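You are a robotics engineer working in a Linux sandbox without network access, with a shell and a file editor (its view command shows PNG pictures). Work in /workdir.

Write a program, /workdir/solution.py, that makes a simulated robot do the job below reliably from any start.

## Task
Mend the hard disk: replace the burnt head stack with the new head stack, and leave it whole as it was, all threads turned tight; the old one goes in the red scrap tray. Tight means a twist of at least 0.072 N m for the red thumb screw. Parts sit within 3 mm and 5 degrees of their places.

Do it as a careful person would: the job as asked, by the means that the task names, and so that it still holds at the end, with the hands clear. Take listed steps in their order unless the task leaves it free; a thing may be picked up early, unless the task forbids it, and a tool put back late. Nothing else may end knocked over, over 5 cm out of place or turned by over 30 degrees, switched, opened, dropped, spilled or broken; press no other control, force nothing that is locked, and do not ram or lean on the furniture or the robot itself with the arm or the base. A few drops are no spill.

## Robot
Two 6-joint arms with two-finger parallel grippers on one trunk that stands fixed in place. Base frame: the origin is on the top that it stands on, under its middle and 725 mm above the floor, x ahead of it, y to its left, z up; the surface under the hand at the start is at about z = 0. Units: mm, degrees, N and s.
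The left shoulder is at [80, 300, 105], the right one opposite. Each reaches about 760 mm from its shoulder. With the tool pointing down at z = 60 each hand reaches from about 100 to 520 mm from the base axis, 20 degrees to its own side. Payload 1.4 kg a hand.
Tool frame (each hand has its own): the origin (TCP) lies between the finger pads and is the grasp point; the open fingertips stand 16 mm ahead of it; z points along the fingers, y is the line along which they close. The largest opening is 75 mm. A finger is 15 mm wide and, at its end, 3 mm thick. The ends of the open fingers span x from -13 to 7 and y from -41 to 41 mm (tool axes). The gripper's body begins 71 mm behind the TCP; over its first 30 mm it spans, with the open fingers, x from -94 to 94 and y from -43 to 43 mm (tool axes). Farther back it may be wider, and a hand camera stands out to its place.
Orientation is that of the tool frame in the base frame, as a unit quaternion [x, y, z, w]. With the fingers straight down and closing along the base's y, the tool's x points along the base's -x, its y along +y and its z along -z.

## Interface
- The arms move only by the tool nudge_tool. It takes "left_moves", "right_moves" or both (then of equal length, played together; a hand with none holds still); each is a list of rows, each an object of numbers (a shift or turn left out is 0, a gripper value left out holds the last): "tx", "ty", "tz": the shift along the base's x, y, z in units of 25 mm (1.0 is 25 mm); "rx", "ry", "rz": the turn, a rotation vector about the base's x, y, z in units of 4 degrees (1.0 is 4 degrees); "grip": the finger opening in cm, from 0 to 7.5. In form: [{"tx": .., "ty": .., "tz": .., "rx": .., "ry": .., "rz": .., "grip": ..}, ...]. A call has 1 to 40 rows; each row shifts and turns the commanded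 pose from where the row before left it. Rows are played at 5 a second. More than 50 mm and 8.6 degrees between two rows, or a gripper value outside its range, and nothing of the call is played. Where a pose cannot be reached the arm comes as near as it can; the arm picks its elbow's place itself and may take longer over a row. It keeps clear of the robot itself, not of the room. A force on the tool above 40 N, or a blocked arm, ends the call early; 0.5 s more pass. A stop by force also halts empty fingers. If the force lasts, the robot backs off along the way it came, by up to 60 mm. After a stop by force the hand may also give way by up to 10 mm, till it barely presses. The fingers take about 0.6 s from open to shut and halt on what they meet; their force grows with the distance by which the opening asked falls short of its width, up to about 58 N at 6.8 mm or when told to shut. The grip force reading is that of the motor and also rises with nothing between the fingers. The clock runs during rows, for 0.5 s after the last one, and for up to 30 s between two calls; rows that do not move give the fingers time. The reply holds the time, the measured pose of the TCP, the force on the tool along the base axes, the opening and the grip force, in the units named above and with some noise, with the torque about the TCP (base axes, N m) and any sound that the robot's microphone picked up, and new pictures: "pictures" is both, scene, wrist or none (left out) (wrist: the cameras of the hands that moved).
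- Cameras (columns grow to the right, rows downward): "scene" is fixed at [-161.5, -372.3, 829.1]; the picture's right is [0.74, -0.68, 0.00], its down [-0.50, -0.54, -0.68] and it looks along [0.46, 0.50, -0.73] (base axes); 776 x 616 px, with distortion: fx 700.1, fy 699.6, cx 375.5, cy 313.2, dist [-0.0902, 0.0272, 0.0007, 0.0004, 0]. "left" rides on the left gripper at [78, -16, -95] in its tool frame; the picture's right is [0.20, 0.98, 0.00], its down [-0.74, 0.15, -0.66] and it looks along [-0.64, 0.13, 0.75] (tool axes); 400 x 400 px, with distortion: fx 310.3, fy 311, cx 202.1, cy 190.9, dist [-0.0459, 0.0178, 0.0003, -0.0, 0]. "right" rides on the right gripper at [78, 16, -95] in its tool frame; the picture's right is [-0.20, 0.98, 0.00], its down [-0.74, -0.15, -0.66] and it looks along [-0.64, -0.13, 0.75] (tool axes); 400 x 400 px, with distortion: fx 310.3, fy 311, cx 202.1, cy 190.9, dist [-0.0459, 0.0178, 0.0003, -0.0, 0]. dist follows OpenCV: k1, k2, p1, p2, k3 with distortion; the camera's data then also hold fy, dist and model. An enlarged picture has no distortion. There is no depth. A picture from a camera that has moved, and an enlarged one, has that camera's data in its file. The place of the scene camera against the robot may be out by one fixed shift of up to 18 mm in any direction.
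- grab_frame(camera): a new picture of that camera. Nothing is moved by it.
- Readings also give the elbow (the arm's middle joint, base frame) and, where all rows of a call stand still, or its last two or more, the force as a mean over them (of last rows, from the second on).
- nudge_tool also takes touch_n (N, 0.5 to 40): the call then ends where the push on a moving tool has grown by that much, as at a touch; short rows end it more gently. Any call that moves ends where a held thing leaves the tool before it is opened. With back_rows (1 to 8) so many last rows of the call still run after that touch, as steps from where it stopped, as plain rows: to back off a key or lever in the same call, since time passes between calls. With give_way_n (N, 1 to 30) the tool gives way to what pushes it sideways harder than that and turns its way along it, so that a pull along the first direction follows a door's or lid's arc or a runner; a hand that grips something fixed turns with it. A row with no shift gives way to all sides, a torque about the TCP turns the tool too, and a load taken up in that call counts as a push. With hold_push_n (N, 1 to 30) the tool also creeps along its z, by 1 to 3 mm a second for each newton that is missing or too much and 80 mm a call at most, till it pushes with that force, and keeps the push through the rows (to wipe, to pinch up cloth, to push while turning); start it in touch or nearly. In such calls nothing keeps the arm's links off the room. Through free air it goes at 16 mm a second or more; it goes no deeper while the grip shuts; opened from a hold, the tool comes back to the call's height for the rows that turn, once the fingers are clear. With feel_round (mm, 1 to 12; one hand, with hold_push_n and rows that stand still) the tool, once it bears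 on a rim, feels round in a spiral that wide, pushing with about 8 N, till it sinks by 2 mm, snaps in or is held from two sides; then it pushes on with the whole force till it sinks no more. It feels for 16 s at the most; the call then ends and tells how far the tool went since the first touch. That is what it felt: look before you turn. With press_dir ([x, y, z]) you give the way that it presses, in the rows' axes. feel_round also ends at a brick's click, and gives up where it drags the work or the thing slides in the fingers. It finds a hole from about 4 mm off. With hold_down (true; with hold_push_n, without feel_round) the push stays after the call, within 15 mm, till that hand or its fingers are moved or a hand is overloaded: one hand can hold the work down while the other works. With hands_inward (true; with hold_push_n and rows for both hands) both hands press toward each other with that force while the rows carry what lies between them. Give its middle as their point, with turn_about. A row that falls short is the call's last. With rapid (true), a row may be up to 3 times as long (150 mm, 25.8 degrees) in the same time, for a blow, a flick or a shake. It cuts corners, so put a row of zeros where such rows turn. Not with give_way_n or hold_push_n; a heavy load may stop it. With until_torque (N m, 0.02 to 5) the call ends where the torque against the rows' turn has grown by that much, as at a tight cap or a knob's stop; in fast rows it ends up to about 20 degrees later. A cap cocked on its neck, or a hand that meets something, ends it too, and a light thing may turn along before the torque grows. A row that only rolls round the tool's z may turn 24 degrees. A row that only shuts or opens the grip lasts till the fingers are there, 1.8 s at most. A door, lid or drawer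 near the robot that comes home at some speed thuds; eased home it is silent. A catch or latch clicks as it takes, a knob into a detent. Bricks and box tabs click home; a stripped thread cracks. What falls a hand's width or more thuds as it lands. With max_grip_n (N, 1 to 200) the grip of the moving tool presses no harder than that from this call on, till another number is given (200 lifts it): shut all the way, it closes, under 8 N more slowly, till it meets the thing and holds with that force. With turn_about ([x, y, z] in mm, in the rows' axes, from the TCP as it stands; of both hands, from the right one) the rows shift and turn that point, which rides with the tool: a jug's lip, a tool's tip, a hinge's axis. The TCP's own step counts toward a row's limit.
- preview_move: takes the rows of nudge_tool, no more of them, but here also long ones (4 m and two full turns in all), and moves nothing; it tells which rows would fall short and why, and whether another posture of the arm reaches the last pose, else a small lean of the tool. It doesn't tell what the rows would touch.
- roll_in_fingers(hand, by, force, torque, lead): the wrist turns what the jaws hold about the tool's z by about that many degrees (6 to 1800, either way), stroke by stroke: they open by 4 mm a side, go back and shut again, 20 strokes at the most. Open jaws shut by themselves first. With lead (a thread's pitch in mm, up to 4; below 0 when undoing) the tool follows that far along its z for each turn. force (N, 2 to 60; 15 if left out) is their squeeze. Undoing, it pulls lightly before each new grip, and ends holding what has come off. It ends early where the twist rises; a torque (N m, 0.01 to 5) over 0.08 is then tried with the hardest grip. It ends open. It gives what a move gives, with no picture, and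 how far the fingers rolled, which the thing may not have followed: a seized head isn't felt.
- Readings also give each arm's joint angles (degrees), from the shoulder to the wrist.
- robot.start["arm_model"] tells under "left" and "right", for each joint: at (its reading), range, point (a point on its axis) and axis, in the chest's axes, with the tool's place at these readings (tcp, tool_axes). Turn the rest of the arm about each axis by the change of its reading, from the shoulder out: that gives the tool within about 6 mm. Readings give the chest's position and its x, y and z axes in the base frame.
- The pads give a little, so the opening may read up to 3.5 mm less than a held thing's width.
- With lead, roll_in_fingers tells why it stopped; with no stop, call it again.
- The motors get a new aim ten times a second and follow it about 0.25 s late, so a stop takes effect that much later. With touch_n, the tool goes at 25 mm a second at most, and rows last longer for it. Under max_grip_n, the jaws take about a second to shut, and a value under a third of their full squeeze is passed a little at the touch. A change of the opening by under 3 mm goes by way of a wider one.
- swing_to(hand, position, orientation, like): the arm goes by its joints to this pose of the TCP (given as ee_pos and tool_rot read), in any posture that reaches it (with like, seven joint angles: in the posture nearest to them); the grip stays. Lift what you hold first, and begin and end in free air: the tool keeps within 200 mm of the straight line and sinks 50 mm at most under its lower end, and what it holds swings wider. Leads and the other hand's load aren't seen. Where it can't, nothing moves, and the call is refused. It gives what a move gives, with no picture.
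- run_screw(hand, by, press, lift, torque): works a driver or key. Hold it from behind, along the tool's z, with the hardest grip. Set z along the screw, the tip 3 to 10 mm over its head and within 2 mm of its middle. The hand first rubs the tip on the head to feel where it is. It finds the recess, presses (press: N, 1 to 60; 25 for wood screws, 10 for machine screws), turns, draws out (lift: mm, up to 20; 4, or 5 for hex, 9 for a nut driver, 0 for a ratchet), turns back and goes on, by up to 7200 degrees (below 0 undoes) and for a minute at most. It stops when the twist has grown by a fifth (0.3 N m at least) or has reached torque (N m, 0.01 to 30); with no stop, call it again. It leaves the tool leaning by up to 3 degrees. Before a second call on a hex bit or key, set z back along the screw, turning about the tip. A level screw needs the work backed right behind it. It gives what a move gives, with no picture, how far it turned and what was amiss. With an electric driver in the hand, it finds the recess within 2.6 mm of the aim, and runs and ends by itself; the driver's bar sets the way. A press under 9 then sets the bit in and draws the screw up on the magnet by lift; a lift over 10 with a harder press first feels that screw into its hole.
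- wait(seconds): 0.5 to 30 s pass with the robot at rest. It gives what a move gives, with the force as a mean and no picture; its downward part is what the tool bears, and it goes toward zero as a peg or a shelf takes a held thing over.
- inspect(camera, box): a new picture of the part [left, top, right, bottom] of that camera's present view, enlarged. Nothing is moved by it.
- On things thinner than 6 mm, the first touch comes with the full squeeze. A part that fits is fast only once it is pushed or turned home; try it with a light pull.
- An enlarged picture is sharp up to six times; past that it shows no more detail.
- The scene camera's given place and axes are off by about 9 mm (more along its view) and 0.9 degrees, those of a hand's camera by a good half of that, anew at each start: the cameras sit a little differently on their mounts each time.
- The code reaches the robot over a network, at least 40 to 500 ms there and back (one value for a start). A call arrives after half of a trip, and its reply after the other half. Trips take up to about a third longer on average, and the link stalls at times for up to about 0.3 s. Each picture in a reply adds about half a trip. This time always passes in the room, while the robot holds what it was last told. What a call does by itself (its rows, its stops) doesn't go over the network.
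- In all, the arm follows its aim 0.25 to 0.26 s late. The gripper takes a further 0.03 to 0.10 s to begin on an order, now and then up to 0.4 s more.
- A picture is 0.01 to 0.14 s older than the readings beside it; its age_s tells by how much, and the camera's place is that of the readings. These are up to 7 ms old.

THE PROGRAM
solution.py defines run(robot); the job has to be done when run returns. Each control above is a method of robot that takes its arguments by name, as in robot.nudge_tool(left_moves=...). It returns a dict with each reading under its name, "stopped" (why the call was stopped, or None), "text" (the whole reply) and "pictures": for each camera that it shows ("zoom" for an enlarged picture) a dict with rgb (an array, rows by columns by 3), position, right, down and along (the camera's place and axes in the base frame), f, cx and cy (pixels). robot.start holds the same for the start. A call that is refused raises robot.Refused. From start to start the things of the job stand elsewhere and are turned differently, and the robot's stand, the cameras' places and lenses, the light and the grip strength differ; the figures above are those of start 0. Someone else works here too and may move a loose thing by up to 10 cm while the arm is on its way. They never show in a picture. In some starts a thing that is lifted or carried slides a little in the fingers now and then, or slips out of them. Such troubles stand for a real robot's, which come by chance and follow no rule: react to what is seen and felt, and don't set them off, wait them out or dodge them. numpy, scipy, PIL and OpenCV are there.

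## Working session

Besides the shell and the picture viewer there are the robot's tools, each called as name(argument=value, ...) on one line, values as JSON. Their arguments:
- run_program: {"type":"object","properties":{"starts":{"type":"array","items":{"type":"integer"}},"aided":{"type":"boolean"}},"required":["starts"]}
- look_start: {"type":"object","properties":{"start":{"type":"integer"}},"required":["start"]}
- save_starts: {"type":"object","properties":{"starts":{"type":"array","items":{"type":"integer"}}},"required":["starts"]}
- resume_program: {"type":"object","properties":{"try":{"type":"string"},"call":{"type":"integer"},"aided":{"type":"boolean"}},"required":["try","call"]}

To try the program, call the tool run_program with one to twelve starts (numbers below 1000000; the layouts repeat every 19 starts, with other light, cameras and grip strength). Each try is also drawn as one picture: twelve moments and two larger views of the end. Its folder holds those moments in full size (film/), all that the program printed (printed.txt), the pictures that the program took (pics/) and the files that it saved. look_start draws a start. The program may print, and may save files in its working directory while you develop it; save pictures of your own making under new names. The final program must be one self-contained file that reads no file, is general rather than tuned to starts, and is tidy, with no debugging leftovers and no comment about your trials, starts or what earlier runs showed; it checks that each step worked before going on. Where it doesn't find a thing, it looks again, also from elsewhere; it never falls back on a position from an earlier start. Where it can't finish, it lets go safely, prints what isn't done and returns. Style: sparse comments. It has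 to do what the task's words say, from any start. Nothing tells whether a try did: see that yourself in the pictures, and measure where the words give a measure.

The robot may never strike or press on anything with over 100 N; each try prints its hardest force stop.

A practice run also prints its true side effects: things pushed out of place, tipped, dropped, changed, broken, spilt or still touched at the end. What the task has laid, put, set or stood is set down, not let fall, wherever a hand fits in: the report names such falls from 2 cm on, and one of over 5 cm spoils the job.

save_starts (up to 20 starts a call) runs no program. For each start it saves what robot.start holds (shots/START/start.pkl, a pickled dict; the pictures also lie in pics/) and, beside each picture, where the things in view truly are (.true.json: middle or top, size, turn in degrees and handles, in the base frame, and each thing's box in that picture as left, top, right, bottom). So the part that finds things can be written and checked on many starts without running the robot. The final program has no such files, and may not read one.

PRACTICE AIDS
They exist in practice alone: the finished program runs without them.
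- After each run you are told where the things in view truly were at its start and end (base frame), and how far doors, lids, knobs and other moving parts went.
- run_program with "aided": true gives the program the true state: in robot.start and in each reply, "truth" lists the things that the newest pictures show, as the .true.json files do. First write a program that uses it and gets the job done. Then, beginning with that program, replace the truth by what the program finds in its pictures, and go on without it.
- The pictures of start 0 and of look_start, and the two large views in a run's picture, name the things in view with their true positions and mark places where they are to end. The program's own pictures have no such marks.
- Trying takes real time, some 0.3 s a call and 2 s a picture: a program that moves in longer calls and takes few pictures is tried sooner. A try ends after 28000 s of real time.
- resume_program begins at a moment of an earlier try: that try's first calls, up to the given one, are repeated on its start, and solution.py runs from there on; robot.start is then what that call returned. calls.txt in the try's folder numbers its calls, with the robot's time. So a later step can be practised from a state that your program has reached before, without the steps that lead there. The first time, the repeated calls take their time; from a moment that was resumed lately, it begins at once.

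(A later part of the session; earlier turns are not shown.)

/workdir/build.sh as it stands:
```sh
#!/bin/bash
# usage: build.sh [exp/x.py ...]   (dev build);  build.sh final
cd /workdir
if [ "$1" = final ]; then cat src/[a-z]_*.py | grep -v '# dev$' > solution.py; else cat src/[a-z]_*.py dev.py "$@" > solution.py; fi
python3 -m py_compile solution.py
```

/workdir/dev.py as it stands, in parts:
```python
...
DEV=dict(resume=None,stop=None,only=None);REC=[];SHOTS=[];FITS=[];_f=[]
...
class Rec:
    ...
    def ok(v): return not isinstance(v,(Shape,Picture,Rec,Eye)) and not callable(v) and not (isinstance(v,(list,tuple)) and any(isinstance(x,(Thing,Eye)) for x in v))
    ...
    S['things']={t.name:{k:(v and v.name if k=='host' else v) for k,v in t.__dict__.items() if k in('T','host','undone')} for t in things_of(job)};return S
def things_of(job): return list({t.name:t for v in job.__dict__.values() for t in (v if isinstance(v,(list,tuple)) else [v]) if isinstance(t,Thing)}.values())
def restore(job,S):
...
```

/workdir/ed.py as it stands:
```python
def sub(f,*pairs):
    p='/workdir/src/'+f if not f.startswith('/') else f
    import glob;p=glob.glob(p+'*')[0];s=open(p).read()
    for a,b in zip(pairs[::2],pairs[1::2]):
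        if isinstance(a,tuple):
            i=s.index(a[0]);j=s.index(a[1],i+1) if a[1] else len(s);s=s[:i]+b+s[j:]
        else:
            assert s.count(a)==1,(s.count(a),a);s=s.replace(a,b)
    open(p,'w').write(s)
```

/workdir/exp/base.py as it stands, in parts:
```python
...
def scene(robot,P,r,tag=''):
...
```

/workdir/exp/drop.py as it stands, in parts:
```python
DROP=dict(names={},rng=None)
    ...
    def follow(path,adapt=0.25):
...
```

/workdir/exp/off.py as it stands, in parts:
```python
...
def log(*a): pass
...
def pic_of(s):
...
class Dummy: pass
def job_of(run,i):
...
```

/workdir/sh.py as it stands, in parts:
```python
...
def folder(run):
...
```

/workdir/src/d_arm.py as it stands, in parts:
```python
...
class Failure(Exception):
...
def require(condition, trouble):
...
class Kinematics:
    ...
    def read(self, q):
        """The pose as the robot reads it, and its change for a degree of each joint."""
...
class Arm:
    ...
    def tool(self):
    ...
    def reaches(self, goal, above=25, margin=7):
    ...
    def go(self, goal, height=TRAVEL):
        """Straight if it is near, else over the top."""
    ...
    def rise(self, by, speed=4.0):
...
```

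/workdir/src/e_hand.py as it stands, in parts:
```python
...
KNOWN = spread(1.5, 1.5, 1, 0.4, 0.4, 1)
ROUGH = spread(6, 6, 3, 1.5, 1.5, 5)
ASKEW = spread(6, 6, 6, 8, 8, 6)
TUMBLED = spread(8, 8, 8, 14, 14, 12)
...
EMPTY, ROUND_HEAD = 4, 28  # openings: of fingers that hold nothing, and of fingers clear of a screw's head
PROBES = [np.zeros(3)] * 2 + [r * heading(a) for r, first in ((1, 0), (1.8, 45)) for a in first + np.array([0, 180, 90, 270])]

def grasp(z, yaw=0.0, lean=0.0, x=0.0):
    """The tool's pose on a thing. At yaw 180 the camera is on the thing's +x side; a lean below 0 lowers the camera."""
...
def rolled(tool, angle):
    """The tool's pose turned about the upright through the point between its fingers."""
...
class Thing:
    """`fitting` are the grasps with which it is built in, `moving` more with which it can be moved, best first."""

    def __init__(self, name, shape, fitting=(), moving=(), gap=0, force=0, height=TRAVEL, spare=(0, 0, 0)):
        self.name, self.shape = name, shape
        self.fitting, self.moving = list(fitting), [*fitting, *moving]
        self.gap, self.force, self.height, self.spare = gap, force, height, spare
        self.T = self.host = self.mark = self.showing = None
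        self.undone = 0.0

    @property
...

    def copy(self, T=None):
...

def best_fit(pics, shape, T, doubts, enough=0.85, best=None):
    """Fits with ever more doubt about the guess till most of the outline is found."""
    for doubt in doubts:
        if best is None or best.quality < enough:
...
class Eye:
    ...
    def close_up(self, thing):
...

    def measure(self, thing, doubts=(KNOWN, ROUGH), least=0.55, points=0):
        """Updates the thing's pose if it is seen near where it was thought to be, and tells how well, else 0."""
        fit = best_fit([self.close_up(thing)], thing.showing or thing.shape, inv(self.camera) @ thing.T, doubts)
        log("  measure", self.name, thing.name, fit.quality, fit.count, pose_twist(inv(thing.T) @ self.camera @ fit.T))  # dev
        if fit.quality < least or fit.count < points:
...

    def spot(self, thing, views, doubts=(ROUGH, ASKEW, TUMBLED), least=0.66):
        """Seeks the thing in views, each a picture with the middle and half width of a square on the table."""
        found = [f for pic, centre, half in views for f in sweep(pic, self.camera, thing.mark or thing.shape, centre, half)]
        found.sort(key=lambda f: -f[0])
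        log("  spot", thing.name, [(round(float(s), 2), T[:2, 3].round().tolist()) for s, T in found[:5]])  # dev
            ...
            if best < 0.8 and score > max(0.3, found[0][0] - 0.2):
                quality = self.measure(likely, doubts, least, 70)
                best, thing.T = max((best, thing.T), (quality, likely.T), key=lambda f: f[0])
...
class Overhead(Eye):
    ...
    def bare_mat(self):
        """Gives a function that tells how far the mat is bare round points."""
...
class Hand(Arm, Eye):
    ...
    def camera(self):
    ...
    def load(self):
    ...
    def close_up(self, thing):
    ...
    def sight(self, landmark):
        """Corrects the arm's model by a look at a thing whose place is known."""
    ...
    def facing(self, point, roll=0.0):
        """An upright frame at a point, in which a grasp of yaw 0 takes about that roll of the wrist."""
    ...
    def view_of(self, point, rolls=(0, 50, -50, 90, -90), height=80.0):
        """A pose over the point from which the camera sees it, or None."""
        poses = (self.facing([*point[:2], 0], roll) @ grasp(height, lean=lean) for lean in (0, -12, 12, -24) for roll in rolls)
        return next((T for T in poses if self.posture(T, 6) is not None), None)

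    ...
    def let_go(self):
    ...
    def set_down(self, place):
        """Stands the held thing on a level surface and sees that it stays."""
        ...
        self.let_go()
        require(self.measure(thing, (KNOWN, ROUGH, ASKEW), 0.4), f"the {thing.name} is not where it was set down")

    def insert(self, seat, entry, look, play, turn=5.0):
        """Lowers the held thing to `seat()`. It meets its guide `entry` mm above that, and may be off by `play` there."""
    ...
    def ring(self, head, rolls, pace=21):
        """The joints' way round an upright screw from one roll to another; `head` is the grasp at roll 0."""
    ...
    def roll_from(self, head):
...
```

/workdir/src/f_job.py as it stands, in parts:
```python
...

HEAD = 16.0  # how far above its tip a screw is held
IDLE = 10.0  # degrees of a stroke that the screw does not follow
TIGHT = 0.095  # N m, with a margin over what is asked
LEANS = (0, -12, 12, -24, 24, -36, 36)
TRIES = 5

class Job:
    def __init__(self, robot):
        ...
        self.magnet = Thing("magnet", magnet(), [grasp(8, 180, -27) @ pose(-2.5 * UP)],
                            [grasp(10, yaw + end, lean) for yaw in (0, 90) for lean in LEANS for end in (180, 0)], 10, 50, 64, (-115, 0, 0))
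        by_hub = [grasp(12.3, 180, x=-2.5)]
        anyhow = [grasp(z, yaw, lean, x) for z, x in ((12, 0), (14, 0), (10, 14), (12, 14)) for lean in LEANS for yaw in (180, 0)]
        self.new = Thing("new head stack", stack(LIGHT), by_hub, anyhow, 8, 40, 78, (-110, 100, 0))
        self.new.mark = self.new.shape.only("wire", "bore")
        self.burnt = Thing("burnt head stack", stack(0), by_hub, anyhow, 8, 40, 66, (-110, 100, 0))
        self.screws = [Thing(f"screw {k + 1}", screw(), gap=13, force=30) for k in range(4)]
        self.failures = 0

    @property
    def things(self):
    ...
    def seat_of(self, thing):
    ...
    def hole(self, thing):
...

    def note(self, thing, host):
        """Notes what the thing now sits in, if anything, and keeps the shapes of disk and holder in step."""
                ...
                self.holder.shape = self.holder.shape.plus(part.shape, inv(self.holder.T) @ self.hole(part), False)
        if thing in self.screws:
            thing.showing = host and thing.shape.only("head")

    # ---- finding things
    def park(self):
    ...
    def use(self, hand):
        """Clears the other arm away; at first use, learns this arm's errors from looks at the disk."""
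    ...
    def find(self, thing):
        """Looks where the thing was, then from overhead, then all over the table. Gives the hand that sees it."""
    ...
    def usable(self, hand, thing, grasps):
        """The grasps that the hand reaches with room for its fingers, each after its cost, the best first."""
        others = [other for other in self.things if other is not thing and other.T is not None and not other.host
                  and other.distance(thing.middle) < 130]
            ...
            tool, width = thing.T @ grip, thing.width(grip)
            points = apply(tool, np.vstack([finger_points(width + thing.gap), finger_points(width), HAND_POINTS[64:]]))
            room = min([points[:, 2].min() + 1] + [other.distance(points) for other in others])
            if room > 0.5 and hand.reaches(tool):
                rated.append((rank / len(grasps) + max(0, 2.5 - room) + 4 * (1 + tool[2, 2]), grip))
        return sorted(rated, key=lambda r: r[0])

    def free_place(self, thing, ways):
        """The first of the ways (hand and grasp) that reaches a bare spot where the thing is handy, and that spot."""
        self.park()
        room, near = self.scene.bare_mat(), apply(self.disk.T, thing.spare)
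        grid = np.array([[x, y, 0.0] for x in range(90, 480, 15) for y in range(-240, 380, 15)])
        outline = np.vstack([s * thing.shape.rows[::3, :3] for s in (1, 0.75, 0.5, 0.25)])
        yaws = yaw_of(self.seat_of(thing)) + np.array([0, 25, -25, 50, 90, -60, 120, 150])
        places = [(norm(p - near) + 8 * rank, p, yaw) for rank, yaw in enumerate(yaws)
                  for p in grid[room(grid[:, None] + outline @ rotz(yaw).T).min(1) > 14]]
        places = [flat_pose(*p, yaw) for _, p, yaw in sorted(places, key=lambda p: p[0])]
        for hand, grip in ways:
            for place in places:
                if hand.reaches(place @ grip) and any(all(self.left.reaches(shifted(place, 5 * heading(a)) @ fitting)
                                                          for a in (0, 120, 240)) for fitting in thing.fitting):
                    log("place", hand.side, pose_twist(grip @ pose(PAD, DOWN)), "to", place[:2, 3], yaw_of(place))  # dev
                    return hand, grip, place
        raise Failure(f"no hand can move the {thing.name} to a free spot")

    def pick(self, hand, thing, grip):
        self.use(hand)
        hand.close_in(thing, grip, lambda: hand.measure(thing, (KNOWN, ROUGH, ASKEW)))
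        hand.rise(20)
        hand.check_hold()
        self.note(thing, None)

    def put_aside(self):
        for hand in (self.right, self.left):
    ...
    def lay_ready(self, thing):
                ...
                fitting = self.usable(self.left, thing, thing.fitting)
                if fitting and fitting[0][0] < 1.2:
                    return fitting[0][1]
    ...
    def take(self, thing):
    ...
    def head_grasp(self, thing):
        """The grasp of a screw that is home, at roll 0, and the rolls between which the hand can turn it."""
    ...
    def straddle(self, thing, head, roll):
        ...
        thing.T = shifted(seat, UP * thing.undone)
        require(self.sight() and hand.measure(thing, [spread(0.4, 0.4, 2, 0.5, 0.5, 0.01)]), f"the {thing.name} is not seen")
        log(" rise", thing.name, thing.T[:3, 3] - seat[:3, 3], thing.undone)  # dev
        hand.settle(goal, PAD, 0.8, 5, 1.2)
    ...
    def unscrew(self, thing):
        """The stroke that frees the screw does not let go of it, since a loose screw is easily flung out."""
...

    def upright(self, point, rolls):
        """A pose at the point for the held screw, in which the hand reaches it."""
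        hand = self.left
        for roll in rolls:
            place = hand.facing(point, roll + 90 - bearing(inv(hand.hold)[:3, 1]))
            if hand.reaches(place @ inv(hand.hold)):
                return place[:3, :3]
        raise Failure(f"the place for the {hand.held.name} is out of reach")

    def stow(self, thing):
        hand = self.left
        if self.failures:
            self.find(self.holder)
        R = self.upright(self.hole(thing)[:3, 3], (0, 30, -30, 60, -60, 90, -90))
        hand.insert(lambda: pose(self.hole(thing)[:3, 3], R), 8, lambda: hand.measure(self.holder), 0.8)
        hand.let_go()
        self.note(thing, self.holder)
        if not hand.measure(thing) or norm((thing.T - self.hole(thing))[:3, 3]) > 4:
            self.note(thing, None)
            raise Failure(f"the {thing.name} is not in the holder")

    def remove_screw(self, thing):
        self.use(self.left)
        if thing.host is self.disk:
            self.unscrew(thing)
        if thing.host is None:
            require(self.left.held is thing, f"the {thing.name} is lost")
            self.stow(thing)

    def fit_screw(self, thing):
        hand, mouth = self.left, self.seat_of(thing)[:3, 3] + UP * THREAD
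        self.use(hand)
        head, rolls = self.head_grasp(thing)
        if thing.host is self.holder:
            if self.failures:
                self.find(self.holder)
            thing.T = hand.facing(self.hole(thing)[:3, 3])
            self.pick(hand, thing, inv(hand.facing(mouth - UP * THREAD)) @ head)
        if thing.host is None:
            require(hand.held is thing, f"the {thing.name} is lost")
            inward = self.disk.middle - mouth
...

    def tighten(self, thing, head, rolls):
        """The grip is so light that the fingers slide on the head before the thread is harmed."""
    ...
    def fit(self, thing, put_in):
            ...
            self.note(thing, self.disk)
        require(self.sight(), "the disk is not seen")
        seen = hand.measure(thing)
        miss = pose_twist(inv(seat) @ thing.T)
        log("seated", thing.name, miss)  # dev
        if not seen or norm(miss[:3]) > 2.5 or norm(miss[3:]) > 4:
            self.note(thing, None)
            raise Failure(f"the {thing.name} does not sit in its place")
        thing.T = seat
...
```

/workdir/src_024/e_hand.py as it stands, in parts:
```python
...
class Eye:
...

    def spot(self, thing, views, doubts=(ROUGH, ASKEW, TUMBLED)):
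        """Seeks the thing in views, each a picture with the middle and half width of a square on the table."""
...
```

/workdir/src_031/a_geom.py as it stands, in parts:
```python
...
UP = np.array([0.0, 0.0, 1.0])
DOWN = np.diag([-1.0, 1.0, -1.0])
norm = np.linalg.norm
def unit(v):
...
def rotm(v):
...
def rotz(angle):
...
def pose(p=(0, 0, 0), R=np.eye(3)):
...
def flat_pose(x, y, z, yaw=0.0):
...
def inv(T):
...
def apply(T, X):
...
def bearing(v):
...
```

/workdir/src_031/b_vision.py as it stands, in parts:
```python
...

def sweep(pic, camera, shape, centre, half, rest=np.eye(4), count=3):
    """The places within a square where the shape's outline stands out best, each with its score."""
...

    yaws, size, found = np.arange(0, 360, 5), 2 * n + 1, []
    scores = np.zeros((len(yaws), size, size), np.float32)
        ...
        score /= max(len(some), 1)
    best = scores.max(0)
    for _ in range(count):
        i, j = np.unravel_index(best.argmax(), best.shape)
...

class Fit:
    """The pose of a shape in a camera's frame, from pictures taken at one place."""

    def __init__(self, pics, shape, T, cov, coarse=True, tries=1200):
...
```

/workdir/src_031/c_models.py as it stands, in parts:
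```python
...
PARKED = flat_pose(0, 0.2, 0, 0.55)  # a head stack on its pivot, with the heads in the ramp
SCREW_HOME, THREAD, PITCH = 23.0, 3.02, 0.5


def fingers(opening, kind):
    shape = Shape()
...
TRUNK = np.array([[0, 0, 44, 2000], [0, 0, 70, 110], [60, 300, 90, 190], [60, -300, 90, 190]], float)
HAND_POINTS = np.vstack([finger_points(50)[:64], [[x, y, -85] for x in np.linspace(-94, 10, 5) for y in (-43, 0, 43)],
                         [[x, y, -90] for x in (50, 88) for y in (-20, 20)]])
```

```bash
cd /workdir; grep -hE "DROP|TRUE|seen|Error" runs/032*/log.txt | sed -E 's/ +/ /g' | paste -sd' ' | sed 's/DROP screw 1/\n/g'
```

```text
 [284.68 100.67 62.73] #27 DROP screw 2 [300.92 145.73 41.64] #35 DROP screw 3 [307.09 166.76 59.14] #43 DROP screw 4 [310.74 207.4 60.06] #51 TRUE [269. 129. 11.] [15.0, 15.0, 22.0] #58 seen #61 TRUE [160. 309. 8.] [15.0, 15.0, 22.0] #61 seen #62 TRUE [260. 295. 8.] [15.0, 15.0, 22.0] #62 seen #65 TRUE [283. 132. 20.] [15.0, 15.0, 22.0] #65 seen #68 
 [222.28 142.47 58.94] #27 DROP screw 2 [311.74 189.97 68.75] #35 DROP screw 3 [298.97 269.23 47.62] #43 DROP screw 4 [309.87 258.28 62.66] #51 TRUE [211. 172. 8.] [15.0, 15.0, 22.0] #58 seen #61 TRUE [337. 258. 11.] [15.0, 15.0, 22.0] #61 seen #64 TRUE [256. 281. 11.] [15.0, 15.0, 22.0] #64 seen #67 TRUE [299. 204. 20.] [15.0, 15.0, 22.0] #67 seen #70 
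 [347.93 163.11 59.07] #27 DROP screw 2 [344.91 195.61 51.25] #35 DROP screw 3 [333.31 173.65 61.36] #43 DROP screw 4 [353.04 239.57 63.22] #51 TRUE [310. 195. 11.] [15.0, 15.0, 22.0] #58 seen #61 TRUE [324. 200. 19.] [15.0, 15.0, 22.0] #61 seen #64 TRUE [300. 156. 11.] [15.0, 15.0, 22.0] #64 seen #67 TRUE [282. 210. 16.] [15.0, 15.0, 22.0] #67 seen #70 
 [253.77 54.86 58.28] #27 DROP screw 2 [364.7 64.93 71.9 ] #35 DROP screw 3 [286.97 28.54 64.47] #43 DROP screw 4 [363.97 76.21 66.36] #51 TRUE [240. 110. 16.] [15.0, 15.0, 22.0] #58 seen #61 TRUE [385. 95. 8.] [15.0, 15.0, 22.0] #61 seen #64 TRUE [299. 88. 8.] [15.0, 15.0, 22.0] #64 seen #67 TRUE [383. 177. 11.] [15.0, 15.0, 22.0] #67 seen #70
```

```bash
cd /workdir && python3 sh.py 4 380 32.200 60p 64p 32.204 60p 66p 32.206 60p 66p 32.210 60p 63p
```

```text
(no output)
```

View /workdir/v/a.jpg

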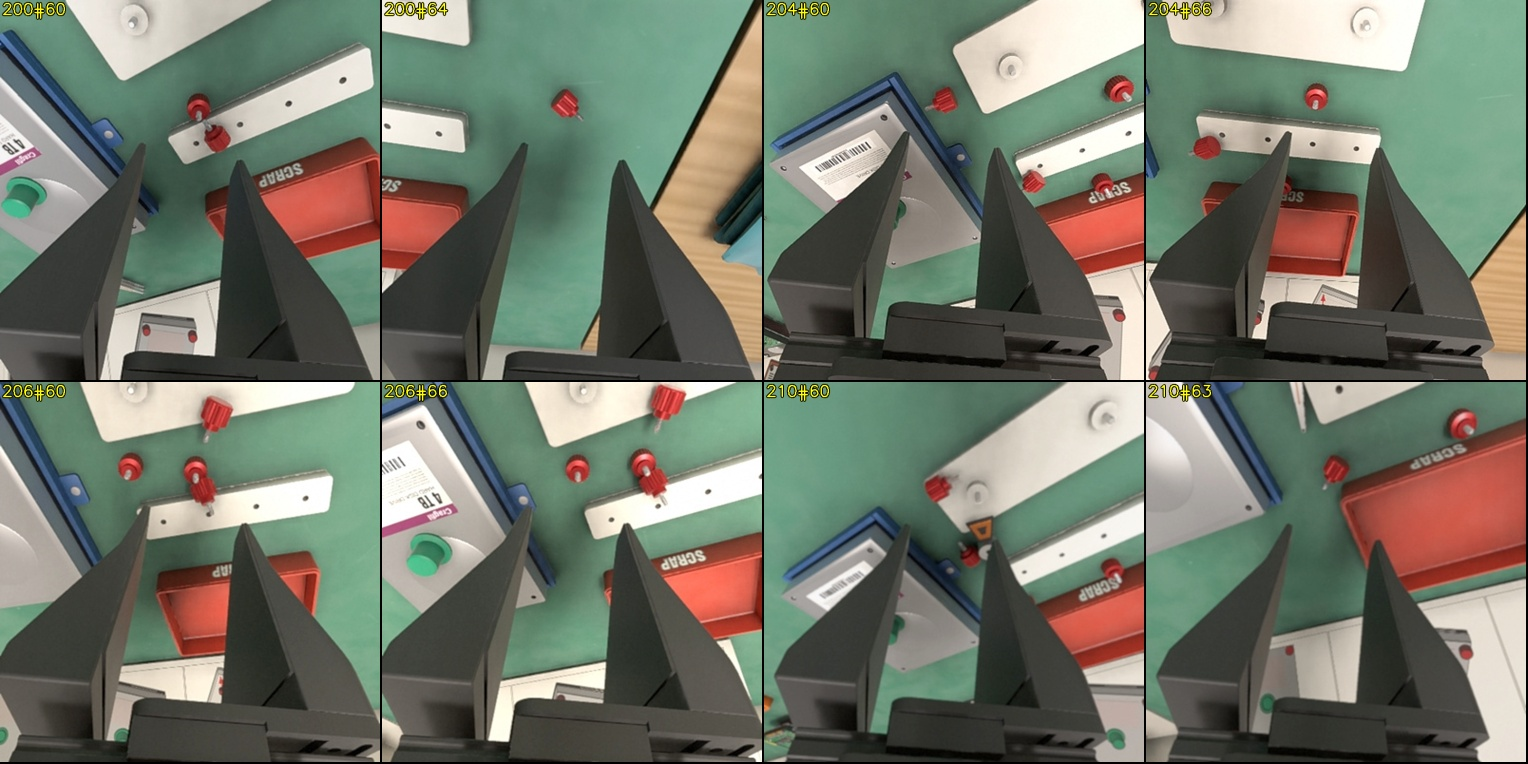

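```bash
cd /workdir && python3 - <<'E'
from ed import sub
sub('c_',
'SCREW_HOME, THREAD, PITCH = 23.0, 3.02, 0.5\n','''SCREW_HOME, THREAD, PITCH = 23.0, 3.02, 0.5
HEAD = 16.0  # how far above its tip a screw is held
LYING, UPENDED = pose([HEAD, 0, 7.3], rotm([0, -90, 0])), pose([0, 0, 21.6], rotm([0, 180, 0]))
''',
'[[x, y, -90] for x in (50, 88) for y in (-20, 20)]','[[x, y, -84] for x in (50, 90) for y in (-22, 22)]')
sub('e_',
'        self.undone = 0.0\n','        self.rests, self.twins, self.undone = [np.eye(4)], [], 0.0\n',
('        found = [f for pic, centre','        found.sort('),
'''        twins = [apply(twin.T, UP * HEAD) - self.camera[:3, 3] for twin in thing.twins if twin.host]
        found = [(score, T) for pic, centre, half in views for rest in thing.rests
                 for score, T in sweep(pic, self.camera, thing.mark or thing.shape, centre, half, rest, 3 + len(twins))
                 if all(norm(np.cross(twin, unit((T - self.camera)[:3, 3]))) > 10 for twin in twins)]
''',
('        poses = (self.facing(','        return next((T for T in poses'),
'''        poses = (self.facing([*point[:2], 0], roll) @ grasp(height, lean=lean, x=x) for lean, x in VIEWS for roll in rolls)
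''',
'PROBES =','VIEWS = (0, 0), (-12, 0), (12, 0), (-24, 0), (-12, -60), (-30, -90), (12, 50), (-30, -150)\nPROBES =')
sub('b_','rest=np.eye(4), count=3):','rest, count):')
sub('f_',
'HEAD = 16.0  # how far above its tip a screw is held\n','',
'''        self.new.mark = self.new.shape.only("wire", "bore")
''','',
'''for z, x in ((12, 0), (14, 0), (10, 14), (12, 14)) for lean in LEANS for yaw in (180, 0)]
''','''for z, x in ((12, 0), (14, 0), (10, 14), (12, 14), (10, 28))
                  for lean in LEANS for yaw in (180, 0)]
''',
'''        self.failures = 0
''','''        self.lying = Thing("fallen screw", Shape().plus(screw(), LYING), [grasp(7.6, 0, -42) @ pose(-2.5 * UP)],
                           [grasp(9, yaw, lean) for lean in LEANS for yaw in (0, 180)], 8, 30, 66, (-110, -90, 0))
        self.upended = Thing("fallen screw", Shape().plus(screw(), UPENDED), [grasp(9, yaw, -36) for yaw in range(0, 360, 30)],
                             [grasp(8, yaw, lean) for lean in (0, -20) for yaw in range(0, 360, 20)], 8, 30, 66, (-110, -90, 0))
        self.lying.rests = [pose(UP * z) @ rest @ inv(LYING) for z in (4, 31) for rest in (LYING, UPENDED)]
        self.lying.twins = self.upended.twins = self.screws
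        self.magnet.rests.append(pose(UP * 3.3, rotm([0, 57, 0])))
        self.new.mark = self.new.shape.only("wire", "bore")
        for thing in self.screws:
            thing.showing = thing.shape.only("head")
        self.failures = 0
''',
'''        if thing in self.screws:
            thing.showing = host and thing.shape.only("head")
''','')
E
cat > exp/t_stray.py <<'E'
exec(open('exp/off.py').read())
import re
for run in ['32.200','32.204','32.206','32.210']:
    D=load(run);r=Dummy();r.start=pickle.load(open(folder(run)+'/start.pkl','rb'));j=Job(r);t=j.lying;S=D['shots']
    L=re.findall(r'TRUE \[(.*?)\].*?#(\d+)\nseen #(\d+)',open(folder(run)+'/log.txt').read())
    P=[np.array(l[0].split(),float) for l in L]
    n0=int(L[0][1]);t0=time.time()
    cs=[np.array([x, y, 0.0]) for x in (160, 390) for y in (-160, 70, 300)]
    F=sorted(((s,T) for k,c in enumerate(cs) for rest in t.rests for s,T in sweep(pic_of(S[n0-6+k]),S[n0]['cam'],t.mark or t.shape,c,120,rest,5)),key=lambda f:-f[0])
    print(run,'scene %.0fs'%(time.time()-t0),' '.join('%.2f:%d/%d'%(s,np.argmin([norm((p-T[:3,3])[:2]) for p in P]),min(norm((p-T[:3,3])[:2]) for p in P)) for s,T in F[:18]))
    for p,(_,a,b) in zip(P,L):
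        a=int(a)
        if int(b)-a<3:continue
        wide,z=S[a+2],S[a+3]
        F=sorted(((s,T) for rest in t.rests for an in range(45,360,90) for s,T in sweep(pic_of(wide),wide['cam'],t.mark or t.shape,p+60*heading(an),45,rest,3)),key=lambda f:-f[0])
        eye=wide['cam'][:3,3];near=lambda T,q:norm(np.cross(q-eye,unit(T[:3,3]-eye)))<14
        out=[]
        for s,T in [f for f in F if near(f[1],p)][:4]:
            fit=best_fit([pic_of(z)],t.shape,inv(z['cam'])@T,(ROUGH,ASKEW,TUMBLED));W=z['cam']@fit.T@LYING
            out.append('%.2f>%.2f n%d t%d z%d'%(s,fit.quality,fit.count,tilt_of(W),apply(W,UP*11)[2]))
        print('  ',p,' | '.join(out),'other %.2f'%max([s for s,T in F if not any(near(T,q) for q in P)]+[0]))
E
python3 exp/t_stray.py
```

```text
32.200 scene 17s 0.91:0/4 0.89:0/17 0.89:1/9 0.88:0/8 0.86:2/9 0.86:3/19 0.84:2/31 0.84:1/32 0.82:1/9 0.82:0/8 0.81:0/21 0.80:3/14 0.78:3/18 0.77:0/9 0.77:3/6 0.75:0/21 0.75:2/8 0.73:0/9
   [269. 129.  11.] 0.67>0.52 n106 t80 z3 | 0.64>0.84 n100 t179 z10 | 0.62>0.37 n71 t89 z29 | 0.60>0.42 n81 t93 z12 other 0.72
   [260. 295.   8.] 0.69>0.37 n40 t107 z-6 | 0.66>0.63 n121 t92 z8 | 0.66>0.34 n44 t83 z1 | 0.61>0.44 n54 t169 z8 other 0.62
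   [283. 132.  20.] 0.88>0.93 n117 t90 z19 | 0.86>0.93 n117 t90 z19 | 0.83>0.94 n118 t90 z19 | 0.82>0.83 n101 t179 z10 other 0.77
32.204 scene 19s 0.91:0/15 0.91:1/11 0.90:0/8 0.90:3/8 0.89:2/16 0.87:3/14 0.85:1/16 0.85:1/14 0.85:2/18 0.84:0/9 0.83:0/9 0.81:3/15 0.80:3/8 0.79:1/24 0.78:1/14 0.75:1/24 0.72:0/397 0.72:3/9
   [211. 172.   8.] 0.72>0.50 n62 t157 z12 | 0.66>0.77 n149 t89 z7 | 0.63>0.39 n52 t89 z13 | 0.61>0.37 n45 t176 z18 other 0.54
   [337. 258.  11.] 0.77>0.77 n92 t174 z8 | 0.73>0.43 n83 t85 z42 | 0.72>0.75 n89 t176 z9 | 0.66>0.39 n74 t88 z11 other 0.77
   [256. 281.  11.] 0.77>0.81 n99 t179 z11 | 0.65>0.81 n99 t179 z11 | 0.60>0.81 n99 t179 z10 | 0.60>0.56 n64 t115 z4 other 0.64
   [299. 204.  20.] 0.89>0.48 n60 t91 z25 | 0.79>0.48 n60 t91 z25 | 0.71>0.43 n55 t88 z9 | 0.71>0.78 n150 t89 z19 other 0.89
32.206 scene 19s 0.86:0/11 0.81:1/1 0.78:0/2 0.78:3/5 0.78:2/7 0.77:0/2 0.77:0/12 0.76:0/11 0.76:3/16 0.76:0/11 0.75:2/19 0.75:1/1 0.74:2/3 0.74:2/15 0.73:2/416 0.73:2/418 0.72:1/0 0.72:0/11
   [310. 195.  11.] 0.84>0.58 n111 t90 z14 | 0.83>0.48 n59 t90 z13 | 0.78>0.49 n61 t90 z13 | 0.76>0.55 n106 t90 z13 other 0.67
   [324. 200.  19.] 0.86>0.46 n58 t90 z9 | 0.86>0.50 n61 t97 z8 | 0.76>0.43 n54 t90 z15 | 0.76>0.43 n54 t94 z16 other 0.72
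   [300. 156.  11.] 0.81>0.83 n102 t179 z10 | 0.72>0.83 n102 t179 z10 | 0.65>0.84 n102 t179 z11 | 0.64>0.47 n56 t120 z5 other 0.72
   [282. 210.  16.] 0.83>0.81 n157 t89 z15 | 0.79>0.37 n72 t74 z-3 | 0.76>0.57 n70 t172 z20 | 0.73>0.59 n72 t172 z19 other 0.42
32.210 scene 18s 0.99:0/5 0.99:0/32 0.96:2/5 0.96:3/2 0.95:2/33 0.93:1/9 0.93:3/9 0.90:3/33 0.89:3/41 0.89:0/5 0.88:2/33 0.88:1/36 0.87:0/32 0.84:3/41 0.80:3/9 0.80:2/5 0.77:2/5 0.75:2/32
   [240. 110.  16.] 0.74>0.40 n78 t88 z12 | 0.74>0.84 n108 t92 z12 | 0.73>0.84 n108 t92 z12 | 0.70>0.38 n74 t88 z35 other 0.72
   [385.  95.   8.] 0.88>0.70 n136 t90 z8 | 0.82>0.69 n134 t90 z8 | 0.80>0.45 n54 t176 z11 | 0.75>0.45 n54 t176 z11 other 0.73
   [299.  88.   8.] 0.98>0.82 n103 t92 z8 | 0.94>0.78 n99 t91 z8 | 0.73>0.45 n57 t88 z1 | 0.70>0.30 n40 t90 z22 other 0.88
   [383. 177.  11.] 0.73>0.82 n100 t179 z10 | 0.70>0.49 n98 t75 z0 | 0.68>0.49 n98 t75 z0 | 0.68>0.82 n100 t179 z10 other 0.75
```

```bash
cd /workdir && python3 - <<'E'
from ed import sub
sub('b_','np.maximum((r - g) / total / 0.1, 0.4)','np.clip((r - g) / total / 0.1, 0.4, 2.2)')
sub('f_','        self.lying.twins =','        self.lying.mark = Shape().plus(red_outline(), LYING)\n        self.lying.twins =')
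sub('c_','def holder():','''def red_outline():
    """A screw's red part, for a search."""
    return Shape().prism("head", circle(7.3), 11.35, 21.4, RED).prism("collar", circle(4.8), 8, 11.35, RED, step=1)


def holder():''')
E
python3 exp/t_stray.py
```

```text
32.200 scene 11s 0.97:1/9 0.94:2/8 0.92:3/19 0.84:1/31 0.83:2/31 0.82:0/9 0.82:3/14 0.76:3/9 0.74:0/22 0.65:1/5 0.65:2/8 0.63:3/27 0.62:3/233 0.61:3/2 0.60:2/26 0.60:0/16 0.58:3/235 0.58:3/12
   [269. 129.  11.] 0.68>0.62 n80 t112 z2 | 0.60>0.45 n89 t63 z-3 | 0.56>0.36 n48 t92 z46 | 0.49>0.59 n66 t110 z2 other 0.66
   [260. 295.   8.] 0.62>0.61 n117 t92 z9 | 0.58>0.44 n54 t162 z38 | 0.56>0.32 n61 t75 z4 | 0.53>0.61 n117 t91 z9 other 0.42
   [283. 132.  20.] 0.83>0.52 n101 t90 z19 | 0.83>0.46 n91 t87 z17 | 0.72>0.49 n95 t92 z7 | 0.71>0.42 n85 t79 z0 other 0.59
32.204 scene 11s 0.81:0/8 0.80:3/15 0.80:0/15 0.77:2/15 0.76:1/15 0.75:3/8 0.75:2/24 0.68:1/24 0.67:3/14 0.64:2/11 0.63:2/17 0.63:0/13 0.62:3/10 0.62:0/290 0.60:0/287 0.60:0/11 0.60:1/16 0.59:3/13
   [211. 172.   8.] 0.78>0.74 n144 t89 z7 | 0.63>0.34 n66 t89 z0 | 0.63>0.31 n60 t91 z28 | 0.62>0.47 n59 t157 z12 other 0.56
   [337. 258.  11.] 0.77>0.36 n70 t88 z11 | 0.67>0.38 n73 t90 z11 | 0.53>0.21 n33 t93 z6 | 0.48>0.75 n88 t174 z8 other 0.51
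   [256. 281.  11.] 0.69>0.52 n66 t113 z2 | 0.63>0.37 n70 t84 z6 | 0.54>0.39 n51 t103 z0 | 0.49>0.80 n98 t179 z10 other 0.53
   [299. 204.  20.] 0.90>0.76 n145 t89 z19 | 0.72>0.76 n145 t89 z19 | 0.59>0.47 n59 t174 z28 | 0.53>0.47 n56 t170 z22 other 0.73
32.206 scene 11s 0.80:3/5 0.76:0/11 0.76:1/2 0.74:2/3 0.72:3/18 0.72:0/12 0.69:3/18 0.66:2/23 0.62:2/419 0.62:2/18 0.61:3/22 0.60:0/3 0.59:2/418 0.56:0/17 0.55:2/208 0.53:2/9 0.53:2/222 0.52:2/427
   [310. 195.  11.] 0.75>0.65 n79 t130 z19 | 0.74>0.35 n68 t92 z40 | 0.64>0.37 n51 t88 z23 | 0.60>0.45 n85 t86 z5 other 0.45
   [324. 200.  19.] 0.79>0.51 n99 t97 z19 | 0.73>0.67 n86 t132 z19 | 0.72>0.46 n89 t85 z11 | 0.67>0.43 n86 t63 z-3 other 0.50
   [300. 156.  11.] 0.69>0.34 n43 t112 z1 | 0.66>0.38 n46 t109 z-10 | 0.62>0.36 n70 t89 z7 | 0.59>0.35 n67 t85 z1 other 0.49
   [282. 210.  16.] 0.83>0.79 n154 t89 z15 | 0.81>0.79 n154 t89 z15 | 0.80>0.79 n154 t89 z15 | 0.76>0.31 n40 t110 z16 other 0.44
32.210 scene 11s 0.97:0/32 0.97:0/4 0.89:2/4 0.77:2/31 0.72:3/9 0.70:0/24 0.69:1/9 0.69:3/40 0.68:0/5 0.61:2/9 0.59:1/36 0.54:2/25 0.54:2/28 0.51:2/28 0.49:2/23 0.49:1/15 0.49:2/37 0.49:3/31
   [240. 110.  16.] 0.85>0.35 n68 t89 z13 | 0.69>0.32 n62 t90 z7 | 0.65>0.31 n61 t90 z28 | 0.63>0.36 n45 t155 z30 other 0.74
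   [385.  95.   8.] 0.84>0.68 n132 t90 z8 | 0.79>0.35 n67 t91 z8 | 0.64>0.34 n43 t107 z4 | 0.61>0.45 n55 t176 z11 other 0.49
   [299.  88.   8.] 0.80>0.40 n79 t83 z-14 | 0.78>0.34 n66 t88 z2 | 0.74>0.40 n51 t97 z-7 | 0.68>0.39 n77 t84 z-14 other 0.78
   [383. 177.  11.] 0.68>0.42 n56 t106 z-10 | 0.67>0.48 n63 t107 z-11 | 0.52>0.49 n61 t113 z1 | 0.50>0.50 n63 t113 z2 other 0.52
```

```bash
cd /workdir && python3 - <<'E'
from ed import sub
sub('b_','np.clip((r - g) / total / 0.1, 0.4, 2.2)','np.maximum((r - g) / total / 0.1, 0.4)',
'rest, count):','rest):',
('    best = scores.max(0)\n','\n\nclass Fit'),
'''    return [(score, placed(i - n, j - n, yaws[scores[:, i, j].argmax()])) for score, i, j in peaks(scores.max(0), 3)]


def red_blobs(pic, camera, centre, half):
    """The places within a square that are red in a patch as big as a screw's head, each with its score."""
    cell, pad = 1.5, 20
    steps = np.arange(-half / cell - pad, half / cell + pad) * cell
    grid = np.stack(np.meshgrid(centre[0] + steps, centre[1] + steps, 10, indexing="ij"), -1)[:, :, 0]
    maps, shown = plan_view(pic, camera, grid, 0.6)
    red = np.float32((maps[RED - 1] > 2) & shown)
    blobs = 1.6 * (cv2.GaussianBlur(red, (0, 0), 2.5) - cv2.GaussianBlur(red, (0, 0), 7))
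    return [(score, pose(grid[i + pad, j + pad])) for score, i, j in peaks(blobs[pad:-pad, pad:-pad], 6)]
''',
'yaws, size, found = np.arange(0, 360, 5), 2 * n + 1, []','yaws, size = np.arange(0, 360, 5), 2 * n + 1',
'def sweep(','''def peaks(scores, count):
    for _ in range(count):
        i, j = np.unravel_index(scores.argmax(), scores.shape)
        yield scores[i, j], i, j
        scores[max(0, i - 8):i + 9, max(0, j - 8):j + 9] = -1


def sweep(''')
sub('c_',('def red_outline','def holder'),'')
sub('f_',('        self.lying.rests =','        self.magnet.rests'),'        self.lying.others = self.screws\n',
'self.lying = Thing(','self.lying = Fallen(')
sub('e_',
'self.rests, self.twins, self.undone = [np.eye(4)], [], 0.0','self.rests, self.undone = [np.eye(4)], 0.0',
('        twins = [apply','        found.sort('),
'''        found = [hint for pic, centre, half in views for hint in thing.hints(pic, self.camera, centre, half)]
''',
'quality = self.measure(likely, doubts, least, 70)','quality = self.measure(likely, doubts, thing.enough, 70, thing.guesses(T, self.camera[:3, 3]))',
'doubts=(ROUGH, ASKEW, TUMBLED), least=0.66):','doubts=(ROUGH, ASKEW, TUMBLED)):',
'least=0.55, points=0):','least=0.55, points=0, guesses=None):',
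'''        fit = best_fit([self.close_up(thing)], thing.showing or thing.shape, inv(self.camera) @ thing.T, doubts)
''','''        pic = self.close_up(thing)
        fit = max((best_fit([pic], thing.showing or thing.shape, inv(self.camera) @ T, doubts) for T in guesses or [thing.T]),
                  key=lambda fit: fit.quality)
''',
'''best first."""

    def __init__''','''best first."""

    enough = 0.66  # the share of its outline by which a search knows it

    def __init__''',
'''

def best_fit(''','''
    def hints(self, pic, camera, centre, half):
        return [hint for rest in self.rests for hint in sweep(pic, camera, self.mark or self.shape, centre, half, rest)]

    def guesses(self, hint, eye):
        return [hint]


class Fallen(Thing):
    """A screw on its side. A search also finds it on its head, and on top of other things."""

    enough, others = 0.58, ()

    def hints(self, pic, camera, centre, half):
        heads = [apply(other.T, UP * HEAD) - camera[:3, 3] for other in self.others if other.host]
        return [(score, T) for score, T in red_blobs(pic, camera, centre, half)
                if all(norm(np.cross(head, unit((T - camera)[:3, 3]))) > 9 for head in heads)]

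    def guesses(self, hint, eye):
        ray = hint[:3, 3] - eye
        rests = [flat_pose(0, 0, 0, yaw) for yaw in range(0, 360, 24)] + [UPENDED @ inv(LYING)]
        return [pose(eye + ray * (z - eye[2]) / ray[2] - 7 * UP) @ rest for z in (12, 37) for rest in rests]


def best_fit(''')
E
cat > exp/t_stray.py <<'E'
exec(open('exp/off.py').read())
import re
for run in ['32.200','32.204','32.206','32.210']:
    D=load(run);r=Dummy();r.start=pickle.load(open(folder(run)+'/start.pkl','rb'));j=Job(r);t=j.lying;S=D['shots']
    L=re.findall(r'TRUE \[(.*?)\].*?#(\d+)\nseen #(\d+)',open(folder(run)+'/log.txt').read())
    P=[np.array(l[0].split(),float) for l in L]
    n0=int(L[0][1]);t0=time.time()
    cs=[np.array([x, y, 0.0]) for x in (160, 390) for y in (-160, 70, 300)]
    G=sorted((h for k,c in enumerate(cs) for h in t.hints(pic_of(S[n0-6+k]),S[n0]['cam'],c,120)),key=lambda f:-f[0])
    print(run,' '.join('%.2f:%d/%d'%(s,np.argmin([norm((p-T[:3,3])[:2]) for p in P]),min(norm((p-T[:3,3])[:2]) for p in P)) for s,T in G[:8]))
    for p,(_,a,b) in zip(P,L):
        a=int(a)
        if int(b)-a<3:continue
        wide=S[a+2]
        F=sorted((h for an in range(45,360,90) for h in t.hints(pic_of(wide),wide['cam'],p+60*heading(an),45)),key=lambda f:-f[0])
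        out=[]
        for FF,z in ((G,S[a+1]),(F,S[a+3])):
          eye=z['cam'][:3,3];near=lambda T,q:norm(np.cross(q-eye,unit(T[:3,3]-eye)))<14;pic=pic_of(z);t0=time.time()
          for s,T in [f for f in FF if near(f[1],p)][:1]:
            fit=max((best_fit([pic],t.shape,inv(z['cam'])@g,(ROUGH,ASKEW)) for g in t.guesses(T,eye)),key=lambda f:f.quality);W=z['cam']@fit.T@LYING
            out.append('%.2f>%.2f n%d t%d z%d'%(s,fit.quality,fit.count,tilt_of(W),apply(W,UP*11)[2]))
        print('  ',p,' | '.join(out),'other %.2f'%max([s for s,T in F if not any(near(T,q) for q in P)]+[0]),'%.1fs'%(time.time()-t0))
E
python3 exp/t_stray.py
```

```text
32.200 0.99:1/8 0.98:3/21 0.98:2/7 0.95:3/8 0.95:0/9 0.68:3/415 0.67:2/10 0.66:3/362
   [269. 129.  11.] 0.95>0.96 n122 t90 z19 | 0.94>0.87 n103 t179 z9 other 0.80 7.4s
   [260. 295.   8.] 0.98>0.92 n187 t90 z16 | 1.02>0.64 n123 t92 z8 other 0.00 7.5s
   [283. 132.  20.] 0.95>0.95 n121 t91 z28 | 0.93>0.94 n119 t90 z19 other 0.99 7.9s
32.204 1.02:3/8 0.91:0/9 0.86:2/15 0.77:0/396 0.75:0/405 0.73:1/15 0.69:0/427 0.69:0/452
   [211. 172.   8.] 0.91>0.71 n96 t86 z5 | 1.03>0.77 n148 t89 z7 other 0.11 7.0s
   [337. 258.  11.] 0.81>0.84 n102 t179 z10 other 0.71 7.4s
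   [256. 281.  11.] 0.95>0.81 n99 t179 z10 other 0.25 7.3s
   [299. 204.  20.] 1.02>0.80 n109 t90 z10 | 1.01>0.78 n150 t89 z19 other 0.88 7.2s
32.206 1.00:2/2 0.99:3/6 0.89:1/6 0.88:0/3 0.76:2/423 0.76:0/6 0.71:2/417 0.69:3/4
   [310. 195.  11.] 0.88>0.87 n102 t179 z17 | 0.80>0.75 n91 t179 z9 other 0.50 7.3s
   [324. 200.  19.] 0.89>0.94 n110 t179 z20 | 0.91>0.58 n78 t119 z8 other 0.68 6.7s
   [300. 156.  11.] 1.00>0.93 n110 t179 z15 | 0.95>0.81 n101 t179 z11 other 0.15 8.6s
   [282. 210.  16.] 0.99>0.77 n106 t95 z11 | 1.01>0.81 n158 t89 z15 other 0.00 7.7s
32.210 0.97:0/2 0.96:2/3 0.84:3/11 0.71:1/12 0.61:3/122 0.53:3/58 0.50:2/99 0.50:2/69
   [240. 110.  16.] 0.97>0.94 n104 t159 z25 | 1.02>0.85 n109 t92 z12 other 0.59 7.6s
   [385.  95.   8.] 0.71>0.79 n105 t90 z11 | 0.93>0.70 n136 t90 z8 other 0.55 8.1s
   [299.  88.   8.] 0.96>0.90 n116 t89 z9 | 1.01>0.83 n104 t92 z8 other 0.51 7.5s
   [383. 177.  11.] 0.84>0.38 n80 t85 z48 | 0.83>0.83 n101 t179 z10 other 0.72 7.1s
```

```bash
cd /workdir && python3 - <<'E'
from ed import sub
sub('c_',('HAND_POINTS =',None),'''BODY_POINTS = np.array([[x, y, -80] for x in np.linspace(-94, 10, 5) for y in (-43, 0, 43)]
                       + [[x, y, -84] for x in (50, 90) for y in (-22, 22)]
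                       + [[0.87 * z - 19.5, y, z] for z in (-35, -48, -61) for y in (-24, 0, 24)])
HAND_POINTS = np.vstack([finger_points(50)[:64], BODY_POINTS])


''')
sub('f_',
'(-115, 0, 0)','(-115, 0, 69)','78, (-110, 100, 0)','78, (-110, 100, 69)','66, (-110, 100, 0)','66, (-110, 100, 69)',
'(0, 180)], 8, 30, 66, (-110, -90, 0))','(0, 180)], 8, 30, 76, (120, 0, -50))',
'20)], 8, 30, 66, (-110, -90, 0))','20)], 8, 30, 76, (120, 0, -50))',
'''        self.screws = [Thing(f"screw {k + 1}", screw(), gap''','''        by_head = [grasp(HEAD, yaw, lean) for lean in (-8, -16) for yaw in ROLLS]
        self.screws = [Thing(f"screw {k + 1}", screw(), by_head, gap''',
'TRIES = 5','ROLLS = (0, 30, -30, 60, -60, 80, -80, 100, -100, 120, -120)\nTRIES = 8',
'if other is not thing and other.T','if other.name != thing.name and other.T',
'HAND_POINTS[64:]','BODY_POINTS','4 * (1 + tool[2, 2])','2 * (1 + tool[2, 2])','fitting[0][0] < 1.2','fitting[0][0] < 1.35',
('    def free_place','    def pick('),
'''    def free_place(self, thing, ways):
        """The first of the ways (hand and grasp) that reaches a bare spot where the thing is handy, and that spot."""
        def cost(point):
            return norm(point - spare[:3, 3]) + 4 * (TRUNK[1:, 2] + 120 - norm(point[:2] - TRUNK[1:, :2], axis=1)).clip(0).sum()

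        def clear(hand, tool):
            points = apply(tool, BODY_POINTS)
            return (room(points[points[:, 2] < 26]) > 10).all() and hand.reaches(tool)

        self.park()
        room, spare = self.scene.bare_mat(), self.disk.T @ flat_pose(*thing.spare[:2], 0, thing.spare[2])
        grid = np.array([[x, y, 0.0] for x in range(90, 480, 15) for y in range(-240, 380, 15)])
        outline = np.vstack([s * thing.shape.rows[::3, :3] for s in (1, 0.75, 0.5, 0.25)] + [[12 * heading(a) for a in range(0, 360, 60)]])
        yaws = yaw_of(spare) + np.array([0, 25, -25, 50, 90, -60, 120, 150])
        places = [(cost(p) + 8 * rank, p, yaw) for rank, yaw in enumerate(yaws)
                  for p in grid[room(grid[:, None] + outline @ rotz(yaw).T).min(1) > 14]]
        places = [flat_pose(*p, yaw) for _, p, yaw in sorted(places, key=lambda p: p[0])]
        for hand, grip in ways:
            for place in places:
                if clear(hand, place @ grip) and any(all(clear(self.left, shifted(place, 5 * heading(a)) @ fitting)
                                                         for a in (0, 120, 240)) for fitting in thing.fitting):
                    log("place", hand.side, pose_twist(grip @ pose(PAD, DOWN)), "to", place[:2, 3], yaw_of(place))  # dev
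                    return hand, grip, place
        raise Failure(f"no hand can move the {thing.name} to a free spot")

''',
('    def upright(','    def tighten('),
'''    def upright(self, point, rolls):
        """Axes for the held screw at the point, in which the hand reaches it and has room."""
        hand = self.left
        for roll in rolls:
            place = hand.facing(point + 3 * UP, roll + 90 - bearing(inv(hand.hold)[:3, 1]))
            if self.usable(hand, hand.held.copy(place), [inv(hand.hold)]):
                return place[:3, :3]
        raise Failure(f"the place for the {hand.held.name} is out of reach")

    def enter(self, thing, rolls):
        """Lowers the held screw through the cover onto the mouth of its thread."""
        place = pose(self.mouth(thing), self.upright(self.mouth(thing), rolls))
        self.left.insert(lambda: place, 4.7, self.sight, 0.8)
        return place

    def stands_at(self, thing, point):
        hand, view = self.left, self.left.view_of(point)
        thing.T = hand.facing(point)
        if view is not None:
            hand.go(view)
        return hand.measure(thing, (KNOWN, ASKEW), 0.6) and norm(thing.T[:3, 3] - point) < 5

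    def pick_fallen(self, thing):
        """A screw on its head is first laid on its side. From there a slanting grasp lets the hand stand it up."""
        hand, lying, upended = self.left, self.lying, self.upended
        self.note(thing, None)
        thing.T = None
        self.find(lying)
        if lying.T[2, 0] > 0.8:
            upended.T = pose((lying.T @ LYING @ inv(UPENDED))[:3, 3])
            self.take(upended)
            hand.held, hand.hold, laying = lying, inv(grasp(7.3, 0, 54, 3.4)), grasp(9.5, 0, 36, 3.4)
            hand.set_down(self.free_place(lying, [(hand, laying)])[2] @ laying @ hand.hold)
        self.take(lying)
        hand.held, hand.hold, lying.T = thing, hand.hold @ LYING, None

    def take_screw(self, thing):
        """Gets a loose screw upright into the fingers, from the holder or from wherever it has got to."""
        hand = self.left
        if hand.held is not thing:
            self.put_aside()
        if self.failures:
            self.find(self.holder)
        for _ in range(4):
            self.use(hand)
            if hand.held and tilt_of(hand.hold) > 155:
                return
            if hand.held:
                self.enter(thing, ROLLS)
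                hand.let_go()
            elif self.stands_at(thing, self.hole(thing)[:3, 3]) or self.stands_at(thing, self.mouth(thing)):
                self.pick(hand, thing, max(thing.fitting, key=lambda grip: hand.reaches(thing.T @ grip)))
            else:
                self.pick_fallen(thing)
        raise Failure(f"the {thing.name} cannot be stood up")

    def remove_screw(self, thing):
        hand = self.left
        self.use(hand)
        if thing.host is self.disk:
            self.unscrew(thing)
        self.take_screw(thing)
        axes = self.upright(self.hole(thing)[:3, 3], ROLLS)
        hand.insert(lambda: pose(self.hole(thing)[:3, 3], axes), 8, lambda: hand.measure(self.holder), 0.8)
        hand.let_go()
        require(hand.measure(thing) and norm((thing.T - self.hole(thing))[:3, 3]) < 4, f"the {thing.name} is not in the holder")
        self.note(thing, self.holder)

    def fit_screw(self, thing):
        hand, inward = self.left, self.disk.middle - self.mouth(thing)
        self.use(hand)
        head, rolls = self.head_grasp(thing)
        if thing.host is not self.disk:
            self.take_screw(thing)
            place = self.enter(thing, sorted((0, 30, 60, 90), key=lambda roll: rolled(head, roll)[:3, 0] @ inward))
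            turn = hand.ring(shifted(place, -2 * UP) @ inv(hand.hold), (0, rolls[0] + 10 - hand.roll_from(head)))
            hand.held, thing.undone = None, THREAD
            self.note(thing, self.disk)
            hand.follow(turn, 0)
            hand.grip(ROUND_HEAD)
        self.tighten(thing, head, rolls[::-1])

''',
'''    def note(self''','''    def mouth(self, thing):
        return self.seat_of(thing)[:3, 3] + UP * THREAD

    def note(self''',
'''        require(self.sight() and hand.measure(thing, [spread(0.4, 0.4, 2, 0.5, 0.5, 0.01)]), f"the {thing.name} is not seen")
''','''        require(self.sight(), "the disk is not seen")
        if not hand.measure(thing, [spread(0.4, 0.4, 2, 0.5, 0.5, 0.01)]):
            hand.rise(20)
            if not self.stands_at(thing, self.mouth(thing)) or norm((thing.middle - self.mouth(thing))[:2]) > 1.5:
                self.note(thing, None)
            raise Failure(f"the {thing.name} is not seen in its thread")
''')
sub('e_','(KNOWN, ROUGH, ASKEW), 0.4)','(KNOWN, ROUGH, ASKEW, TUMBLED), 0.4)')
E
cat > exp/r_drop2.py <<'E'
DROP['names']={'screw 2':[1],'screw 3':[1]}
DEV.update(only={0,2,3,4,5},stop=6)
E
sed -i "s/^def things_of(job): return list({t.name:t for/def things_of(job): return list({t.name:t for/" dev.py
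./build.sh exp/drop.py exp/r_drop2.py; cat > exp/t_x.py <<'E'
exec(open('exp/off.py').read())
for run in ['28.101','28.27','31.210','31.202','31.203','31.204','31.206']:
    j=job_of(run,4);h=j.left;out=[]
    for t in j.screws:
        j.note(t,None);t.T=None;h.held=t;h.hold=inv(j.lying.fitting[0])@LYING;ok=[]
        for r in ROLLS:
            try: j.upright(j.mouth(t),[r]);ok.append(r)
            except Failure: pass
        out.append(ok);t.T=j.seat_of(t);j.note(t,j.disk)
    print(run,out)
E
python3 exp/t_x.py
```

```text
28.101 [[100, 120], [100, -100, 120], [100, 120], [100, 120]]
28.27 [[100, -100, 120, -120], [100, -100, 120, -120], [-100, 120, -120], [100, 120]]
31.210 [[100, -100, 120, -120], [-100, -120], [-100, -120], [100, -100, 120, -120]]
31.202 [[100, 120, -120], [100, -100, -120], [], [100, -100, 120, -120]]
31.203 [[100, 120], [100, -100, 120, -120], [], [100, 120]]
31.204 [[80, -80, 100, 120, -120], [100, -100, -120], [100, 120], [100, 120, -120]]
31.206 [[100, -100, 120, -120], [100, -100], [100, -100, 120, -120], [100, 120, -120]]
```

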